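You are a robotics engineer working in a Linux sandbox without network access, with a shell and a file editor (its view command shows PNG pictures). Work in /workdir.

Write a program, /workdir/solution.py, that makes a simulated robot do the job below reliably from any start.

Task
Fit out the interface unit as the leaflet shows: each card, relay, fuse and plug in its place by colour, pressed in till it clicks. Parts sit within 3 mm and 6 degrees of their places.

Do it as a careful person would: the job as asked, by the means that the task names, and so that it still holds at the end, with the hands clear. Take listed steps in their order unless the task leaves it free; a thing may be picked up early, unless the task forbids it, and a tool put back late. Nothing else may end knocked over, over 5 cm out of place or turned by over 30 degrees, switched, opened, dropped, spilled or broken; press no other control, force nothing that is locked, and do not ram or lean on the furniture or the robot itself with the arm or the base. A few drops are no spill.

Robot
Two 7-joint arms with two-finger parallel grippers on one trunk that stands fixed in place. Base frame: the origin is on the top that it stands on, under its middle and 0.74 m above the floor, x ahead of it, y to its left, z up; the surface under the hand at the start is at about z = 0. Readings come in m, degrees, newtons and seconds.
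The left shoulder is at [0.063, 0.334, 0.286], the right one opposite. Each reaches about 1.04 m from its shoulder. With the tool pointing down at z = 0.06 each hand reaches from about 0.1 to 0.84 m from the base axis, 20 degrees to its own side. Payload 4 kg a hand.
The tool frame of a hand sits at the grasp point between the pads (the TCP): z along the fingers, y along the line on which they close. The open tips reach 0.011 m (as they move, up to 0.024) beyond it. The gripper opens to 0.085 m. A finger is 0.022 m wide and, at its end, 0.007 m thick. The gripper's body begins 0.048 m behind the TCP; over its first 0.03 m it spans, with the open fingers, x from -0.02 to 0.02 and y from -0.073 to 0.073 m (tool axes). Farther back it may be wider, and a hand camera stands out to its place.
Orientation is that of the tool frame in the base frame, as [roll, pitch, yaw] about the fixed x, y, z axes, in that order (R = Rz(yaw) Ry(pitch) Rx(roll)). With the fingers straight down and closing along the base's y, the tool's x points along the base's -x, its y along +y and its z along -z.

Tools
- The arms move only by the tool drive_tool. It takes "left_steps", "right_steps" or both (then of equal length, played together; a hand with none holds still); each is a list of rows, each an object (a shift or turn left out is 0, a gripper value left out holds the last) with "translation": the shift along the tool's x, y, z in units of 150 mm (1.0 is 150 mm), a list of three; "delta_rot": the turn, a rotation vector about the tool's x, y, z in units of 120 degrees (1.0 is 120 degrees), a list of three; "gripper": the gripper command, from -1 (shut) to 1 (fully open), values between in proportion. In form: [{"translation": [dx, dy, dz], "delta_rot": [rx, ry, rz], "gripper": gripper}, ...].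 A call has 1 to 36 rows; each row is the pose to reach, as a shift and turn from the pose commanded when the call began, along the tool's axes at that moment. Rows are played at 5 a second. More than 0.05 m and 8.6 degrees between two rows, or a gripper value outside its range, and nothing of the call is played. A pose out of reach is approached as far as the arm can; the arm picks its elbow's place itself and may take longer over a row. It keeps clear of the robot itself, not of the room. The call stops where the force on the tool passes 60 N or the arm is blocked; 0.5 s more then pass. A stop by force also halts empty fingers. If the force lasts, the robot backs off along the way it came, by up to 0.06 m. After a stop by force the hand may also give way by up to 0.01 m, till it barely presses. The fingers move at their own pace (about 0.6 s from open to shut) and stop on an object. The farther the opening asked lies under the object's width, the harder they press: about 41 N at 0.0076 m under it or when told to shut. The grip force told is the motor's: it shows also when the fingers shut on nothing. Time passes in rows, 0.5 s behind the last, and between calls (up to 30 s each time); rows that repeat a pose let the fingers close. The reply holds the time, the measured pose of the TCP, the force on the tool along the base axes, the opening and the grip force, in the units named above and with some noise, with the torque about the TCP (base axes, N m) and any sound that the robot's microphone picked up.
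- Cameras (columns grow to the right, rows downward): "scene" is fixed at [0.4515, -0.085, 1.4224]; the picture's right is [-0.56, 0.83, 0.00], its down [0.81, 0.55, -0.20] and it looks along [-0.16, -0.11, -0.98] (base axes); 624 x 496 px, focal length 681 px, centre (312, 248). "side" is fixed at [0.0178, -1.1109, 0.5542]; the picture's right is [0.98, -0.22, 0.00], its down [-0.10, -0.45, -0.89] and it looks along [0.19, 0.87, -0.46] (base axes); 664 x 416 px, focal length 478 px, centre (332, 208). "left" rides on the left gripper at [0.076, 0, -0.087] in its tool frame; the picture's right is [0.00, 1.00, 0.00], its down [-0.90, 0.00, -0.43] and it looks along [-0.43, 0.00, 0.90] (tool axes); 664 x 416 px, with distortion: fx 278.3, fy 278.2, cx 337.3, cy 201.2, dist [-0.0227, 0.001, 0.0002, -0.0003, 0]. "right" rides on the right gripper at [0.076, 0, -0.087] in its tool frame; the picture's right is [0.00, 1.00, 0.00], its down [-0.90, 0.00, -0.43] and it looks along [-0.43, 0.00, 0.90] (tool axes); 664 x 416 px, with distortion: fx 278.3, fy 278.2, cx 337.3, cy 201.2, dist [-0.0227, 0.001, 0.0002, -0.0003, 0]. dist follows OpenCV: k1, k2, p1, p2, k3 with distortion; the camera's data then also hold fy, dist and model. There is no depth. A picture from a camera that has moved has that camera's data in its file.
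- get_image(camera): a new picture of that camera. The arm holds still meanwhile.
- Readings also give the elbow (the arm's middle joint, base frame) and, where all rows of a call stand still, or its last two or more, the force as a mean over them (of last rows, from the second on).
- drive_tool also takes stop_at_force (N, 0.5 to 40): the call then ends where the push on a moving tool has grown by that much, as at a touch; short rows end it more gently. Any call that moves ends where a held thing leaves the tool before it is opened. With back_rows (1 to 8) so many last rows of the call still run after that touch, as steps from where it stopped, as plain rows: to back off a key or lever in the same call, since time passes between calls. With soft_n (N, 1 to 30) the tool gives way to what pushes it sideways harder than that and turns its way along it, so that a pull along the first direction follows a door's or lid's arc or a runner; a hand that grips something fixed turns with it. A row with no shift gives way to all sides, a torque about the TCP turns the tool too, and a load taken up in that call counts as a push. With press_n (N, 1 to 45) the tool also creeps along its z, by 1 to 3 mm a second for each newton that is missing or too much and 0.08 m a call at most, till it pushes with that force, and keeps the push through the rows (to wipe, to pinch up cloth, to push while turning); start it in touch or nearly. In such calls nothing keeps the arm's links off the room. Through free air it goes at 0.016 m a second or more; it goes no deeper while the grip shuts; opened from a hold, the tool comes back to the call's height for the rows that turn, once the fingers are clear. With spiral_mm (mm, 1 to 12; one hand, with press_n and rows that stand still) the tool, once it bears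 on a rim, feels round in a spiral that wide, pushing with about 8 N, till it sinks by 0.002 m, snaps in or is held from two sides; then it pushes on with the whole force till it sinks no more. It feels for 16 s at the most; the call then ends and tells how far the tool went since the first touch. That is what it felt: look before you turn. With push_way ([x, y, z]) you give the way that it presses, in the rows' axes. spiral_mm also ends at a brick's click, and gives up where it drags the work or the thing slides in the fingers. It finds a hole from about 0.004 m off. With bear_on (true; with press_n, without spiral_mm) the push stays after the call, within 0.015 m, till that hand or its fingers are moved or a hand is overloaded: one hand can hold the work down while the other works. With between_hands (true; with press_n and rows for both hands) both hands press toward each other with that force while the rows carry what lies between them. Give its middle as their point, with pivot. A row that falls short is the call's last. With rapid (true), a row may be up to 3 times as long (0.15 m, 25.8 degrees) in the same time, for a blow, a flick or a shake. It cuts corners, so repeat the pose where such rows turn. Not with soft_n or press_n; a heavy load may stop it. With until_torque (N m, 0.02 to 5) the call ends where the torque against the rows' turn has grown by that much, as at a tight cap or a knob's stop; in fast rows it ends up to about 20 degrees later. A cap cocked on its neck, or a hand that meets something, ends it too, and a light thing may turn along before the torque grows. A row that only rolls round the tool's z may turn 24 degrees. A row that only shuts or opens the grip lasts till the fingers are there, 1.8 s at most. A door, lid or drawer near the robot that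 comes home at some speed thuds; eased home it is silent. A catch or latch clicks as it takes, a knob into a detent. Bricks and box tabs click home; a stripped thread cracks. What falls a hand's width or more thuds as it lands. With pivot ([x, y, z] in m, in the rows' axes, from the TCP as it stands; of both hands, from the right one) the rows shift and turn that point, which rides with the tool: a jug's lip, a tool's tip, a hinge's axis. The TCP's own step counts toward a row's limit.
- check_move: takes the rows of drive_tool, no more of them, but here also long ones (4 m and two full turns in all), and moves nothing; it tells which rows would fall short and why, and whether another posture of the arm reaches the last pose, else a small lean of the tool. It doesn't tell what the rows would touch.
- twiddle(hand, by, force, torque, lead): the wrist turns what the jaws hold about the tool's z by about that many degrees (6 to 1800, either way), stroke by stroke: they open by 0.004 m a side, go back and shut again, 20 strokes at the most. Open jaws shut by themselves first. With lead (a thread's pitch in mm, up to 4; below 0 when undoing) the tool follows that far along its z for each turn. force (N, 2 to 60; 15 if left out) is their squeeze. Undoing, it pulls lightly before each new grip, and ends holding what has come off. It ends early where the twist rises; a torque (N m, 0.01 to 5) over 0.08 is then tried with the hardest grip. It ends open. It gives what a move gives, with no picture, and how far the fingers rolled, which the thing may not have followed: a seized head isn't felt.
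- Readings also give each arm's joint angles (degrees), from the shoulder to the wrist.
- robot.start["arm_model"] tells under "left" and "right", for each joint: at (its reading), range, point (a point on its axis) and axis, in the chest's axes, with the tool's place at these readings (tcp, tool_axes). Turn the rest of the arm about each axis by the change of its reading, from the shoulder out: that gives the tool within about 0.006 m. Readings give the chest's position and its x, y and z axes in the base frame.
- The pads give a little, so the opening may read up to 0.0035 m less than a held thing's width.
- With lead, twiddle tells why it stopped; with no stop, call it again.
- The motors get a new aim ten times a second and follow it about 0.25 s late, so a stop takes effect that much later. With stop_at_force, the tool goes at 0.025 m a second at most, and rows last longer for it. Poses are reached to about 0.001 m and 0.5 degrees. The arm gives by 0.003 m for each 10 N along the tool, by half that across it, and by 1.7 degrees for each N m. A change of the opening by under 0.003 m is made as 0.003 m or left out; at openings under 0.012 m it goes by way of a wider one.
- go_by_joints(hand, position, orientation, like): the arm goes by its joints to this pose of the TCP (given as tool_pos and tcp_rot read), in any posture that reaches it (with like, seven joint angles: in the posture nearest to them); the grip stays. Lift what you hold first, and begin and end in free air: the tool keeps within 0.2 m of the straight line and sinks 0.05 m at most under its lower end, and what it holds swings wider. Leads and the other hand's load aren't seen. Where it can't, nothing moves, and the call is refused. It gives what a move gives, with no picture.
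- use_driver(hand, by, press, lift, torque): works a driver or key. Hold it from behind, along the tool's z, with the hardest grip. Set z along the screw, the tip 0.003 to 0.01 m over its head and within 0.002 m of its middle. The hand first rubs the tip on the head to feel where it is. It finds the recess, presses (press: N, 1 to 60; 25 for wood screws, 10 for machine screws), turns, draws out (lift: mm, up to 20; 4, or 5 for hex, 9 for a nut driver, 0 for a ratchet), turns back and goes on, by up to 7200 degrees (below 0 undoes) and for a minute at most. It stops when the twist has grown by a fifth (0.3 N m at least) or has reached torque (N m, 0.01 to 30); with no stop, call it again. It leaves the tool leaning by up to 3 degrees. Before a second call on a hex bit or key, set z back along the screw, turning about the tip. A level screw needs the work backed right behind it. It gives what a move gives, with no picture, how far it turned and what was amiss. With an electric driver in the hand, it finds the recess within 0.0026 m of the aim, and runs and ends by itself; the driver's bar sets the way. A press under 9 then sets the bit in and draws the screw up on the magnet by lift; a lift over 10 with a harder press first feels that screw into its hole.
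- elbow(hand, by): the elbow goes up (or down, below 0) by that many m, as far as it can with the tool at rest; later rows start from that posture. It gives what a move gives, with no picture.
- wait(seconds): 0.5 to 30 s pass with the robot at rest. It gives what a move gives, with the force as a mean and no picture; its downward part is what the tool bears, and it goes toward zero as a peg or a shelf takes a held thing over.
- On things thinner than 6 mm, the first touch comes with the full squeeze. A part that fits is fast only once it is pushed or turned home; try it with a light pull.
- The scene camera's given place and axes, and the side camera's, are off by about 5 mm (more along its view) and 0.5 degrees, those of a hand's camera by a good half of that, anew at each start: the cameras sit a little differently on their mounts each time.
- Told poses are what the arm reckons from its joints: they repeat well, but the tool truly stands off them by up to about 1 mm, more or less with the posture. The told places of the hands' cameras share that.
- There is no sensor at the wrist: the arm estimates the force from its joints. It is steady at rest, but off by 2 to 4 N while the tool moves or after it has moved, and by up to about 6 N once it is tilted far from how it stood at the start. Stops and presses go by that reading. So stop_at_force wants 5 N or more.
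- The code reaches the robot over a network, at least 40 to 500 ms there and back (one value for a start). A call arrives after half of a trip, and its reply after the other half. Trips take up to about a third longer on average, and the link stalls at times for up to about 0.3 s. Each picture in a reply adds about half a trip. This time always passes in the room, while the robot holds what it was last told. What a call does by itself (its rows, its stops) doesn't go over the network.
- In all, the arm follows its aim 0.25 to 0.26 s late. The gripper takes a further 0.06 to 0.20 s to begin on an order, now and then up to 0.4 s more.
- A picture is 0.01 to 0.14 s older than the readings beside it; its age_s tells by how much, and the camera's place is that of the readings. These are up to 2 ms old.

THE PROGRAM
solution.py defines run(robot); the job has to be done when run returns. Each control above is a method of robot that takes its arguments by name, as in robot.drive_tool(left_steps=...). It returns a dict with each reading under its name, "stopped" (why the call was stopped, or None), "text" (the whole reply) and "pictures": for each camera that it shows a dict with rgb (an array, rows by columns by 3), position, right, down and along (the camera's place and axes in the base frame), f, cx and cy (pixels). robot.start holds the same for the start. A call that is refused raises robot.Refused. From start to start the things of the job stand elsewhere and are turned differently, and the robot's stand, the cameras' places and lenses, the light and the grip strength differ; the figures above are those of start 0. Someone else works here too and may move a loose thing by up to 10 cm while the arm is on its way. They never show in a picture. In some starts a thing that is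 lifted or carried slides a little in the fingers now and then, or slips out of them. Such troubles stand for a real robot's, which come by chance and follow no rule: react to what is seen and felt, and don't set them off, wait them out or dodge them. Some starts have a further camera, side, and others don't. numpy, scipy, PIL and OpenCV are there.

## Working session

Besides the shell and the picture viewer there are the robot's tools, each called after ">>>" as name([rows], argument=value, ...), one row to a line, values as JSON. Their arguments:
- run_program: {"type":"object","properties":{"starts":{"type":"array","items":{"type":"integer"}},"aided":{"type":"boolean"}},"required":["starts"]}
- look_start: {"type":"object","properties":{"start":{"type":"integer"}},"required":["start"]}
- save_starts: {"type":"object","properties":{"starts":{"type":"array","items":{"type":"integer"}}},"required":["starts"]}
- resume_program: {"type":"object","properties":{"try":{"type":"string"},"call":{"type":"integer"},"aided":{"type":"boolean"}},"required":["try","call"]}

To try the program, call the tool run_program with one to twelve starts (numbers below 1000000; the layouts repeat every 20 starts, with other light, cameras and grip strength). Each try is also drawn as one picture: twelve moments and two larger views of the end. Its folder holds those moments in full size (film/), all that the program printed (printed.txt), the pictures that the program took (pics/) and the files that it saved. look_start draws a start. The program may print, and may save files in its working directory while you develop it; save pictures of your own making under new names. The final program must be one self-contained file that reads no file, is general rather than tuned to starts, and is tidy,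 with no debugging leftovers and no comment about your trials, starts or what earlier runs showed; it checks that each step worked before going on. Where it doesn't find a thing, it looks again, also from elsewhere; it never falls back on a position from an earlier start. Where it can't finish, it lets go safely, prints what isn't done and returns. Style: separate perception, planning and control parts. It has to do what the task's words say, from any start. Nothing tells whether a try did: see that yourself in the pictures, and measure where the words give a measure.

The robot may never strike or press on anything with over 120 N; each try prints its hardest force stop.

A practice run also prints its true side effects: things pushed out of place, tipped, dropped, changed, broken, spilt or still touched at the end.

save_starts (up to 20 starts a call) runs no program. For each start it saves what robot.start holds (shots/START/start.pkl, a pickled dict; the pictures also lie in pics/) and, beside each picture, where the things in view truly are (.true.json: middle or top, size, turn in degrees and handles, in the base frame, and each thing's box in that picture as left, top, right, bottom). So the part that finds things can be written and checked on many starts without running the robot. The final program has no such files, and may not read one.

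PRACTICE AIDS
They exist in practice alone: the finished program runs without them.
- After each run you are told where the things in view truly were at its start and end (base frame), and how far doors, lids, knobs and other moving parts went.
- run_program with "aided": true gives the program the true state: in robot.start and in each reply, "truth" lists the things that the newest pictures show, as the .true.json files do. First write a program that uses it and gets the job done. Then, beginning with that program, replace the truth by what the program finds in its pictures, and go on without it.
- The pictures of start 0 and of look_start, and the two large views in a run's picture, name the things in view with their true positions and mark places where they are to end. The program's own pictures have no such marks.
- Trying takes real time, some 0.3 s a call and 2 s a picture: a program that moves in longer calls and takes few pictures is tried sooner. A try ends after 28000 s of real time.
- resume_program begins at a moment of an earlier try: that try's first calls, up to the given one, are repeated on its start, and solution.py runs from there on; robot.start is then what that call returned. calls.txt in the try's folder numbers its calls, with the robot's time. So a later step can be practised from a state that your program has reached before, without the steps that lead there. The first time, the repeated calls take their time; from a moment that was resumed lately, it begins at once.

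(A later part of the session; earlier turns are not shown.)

View /workdir/runs/056_start286/film.png

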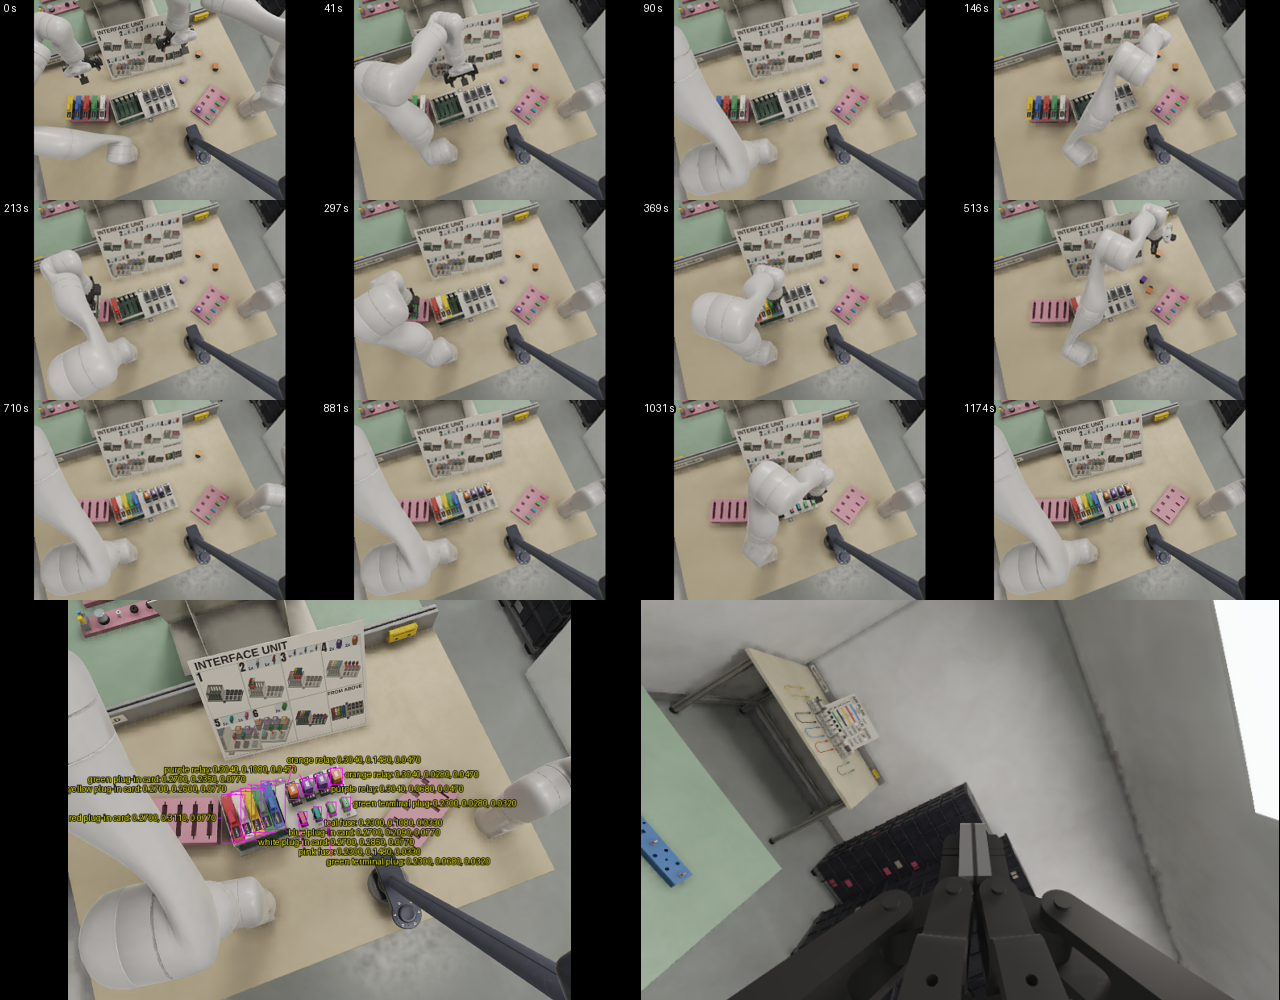

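View /workdir/view/k282.png

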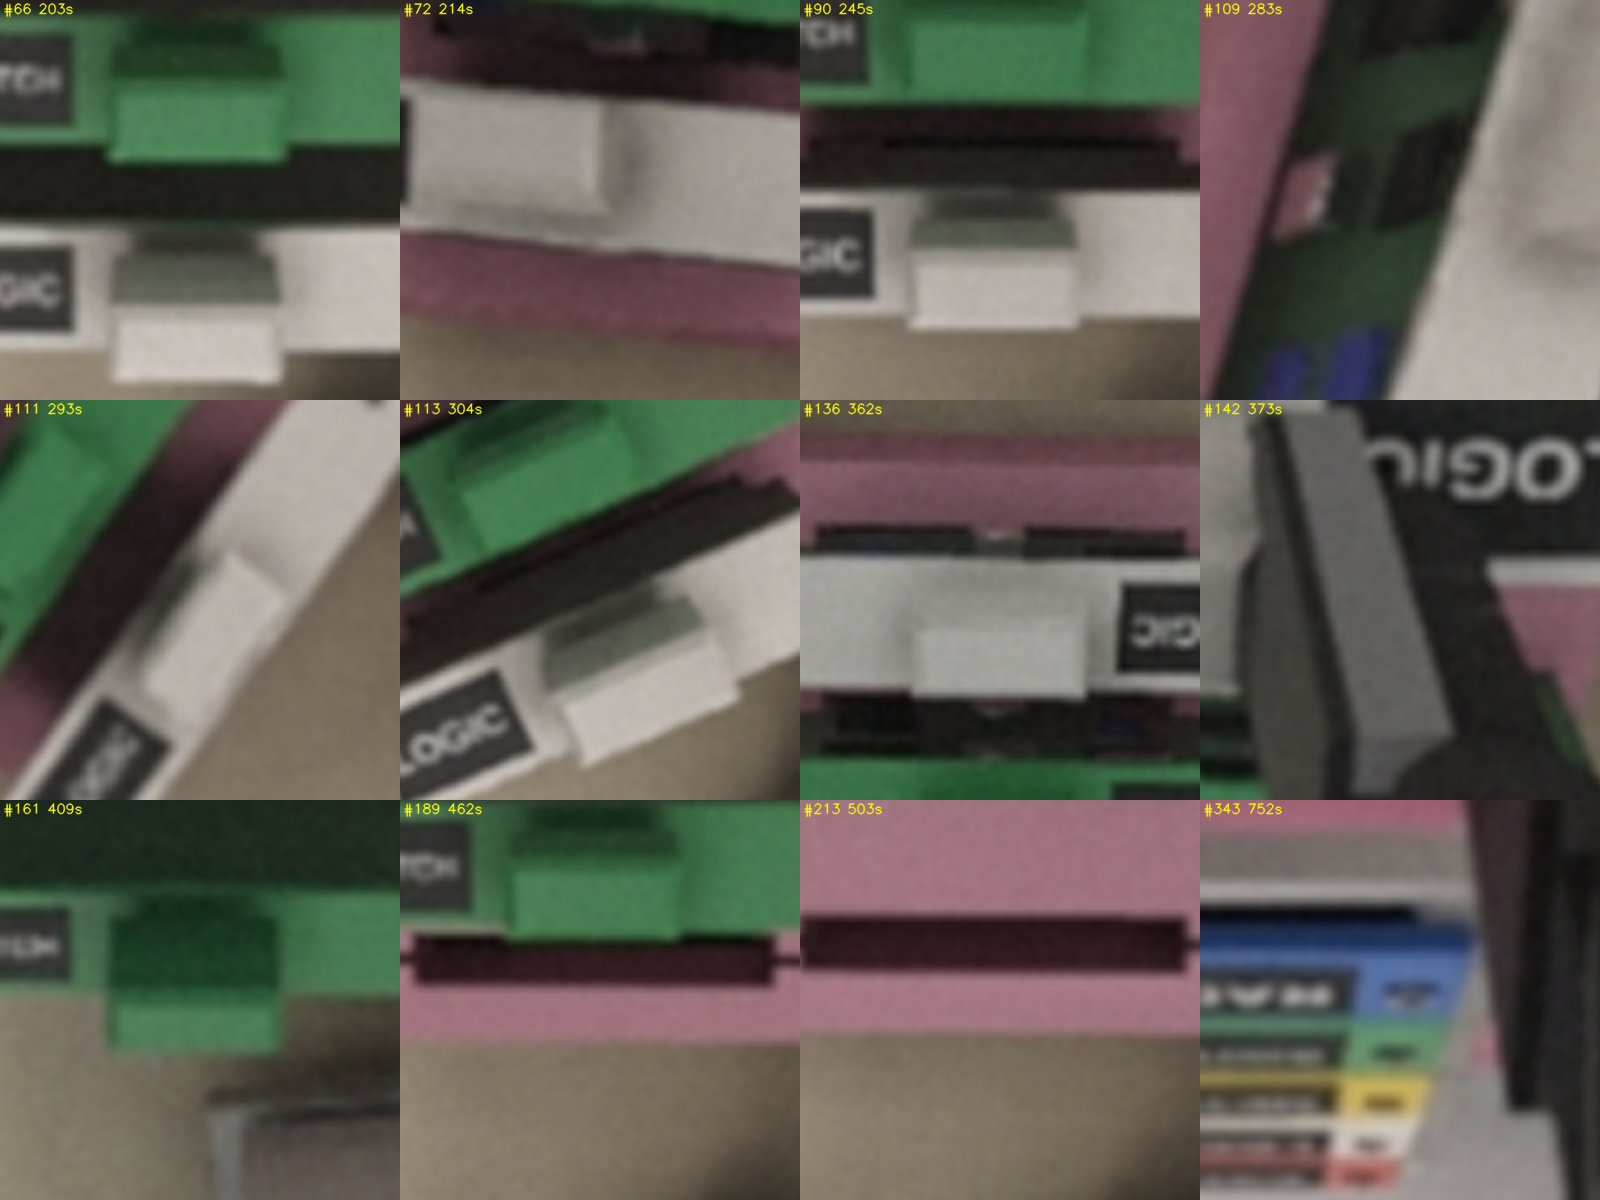

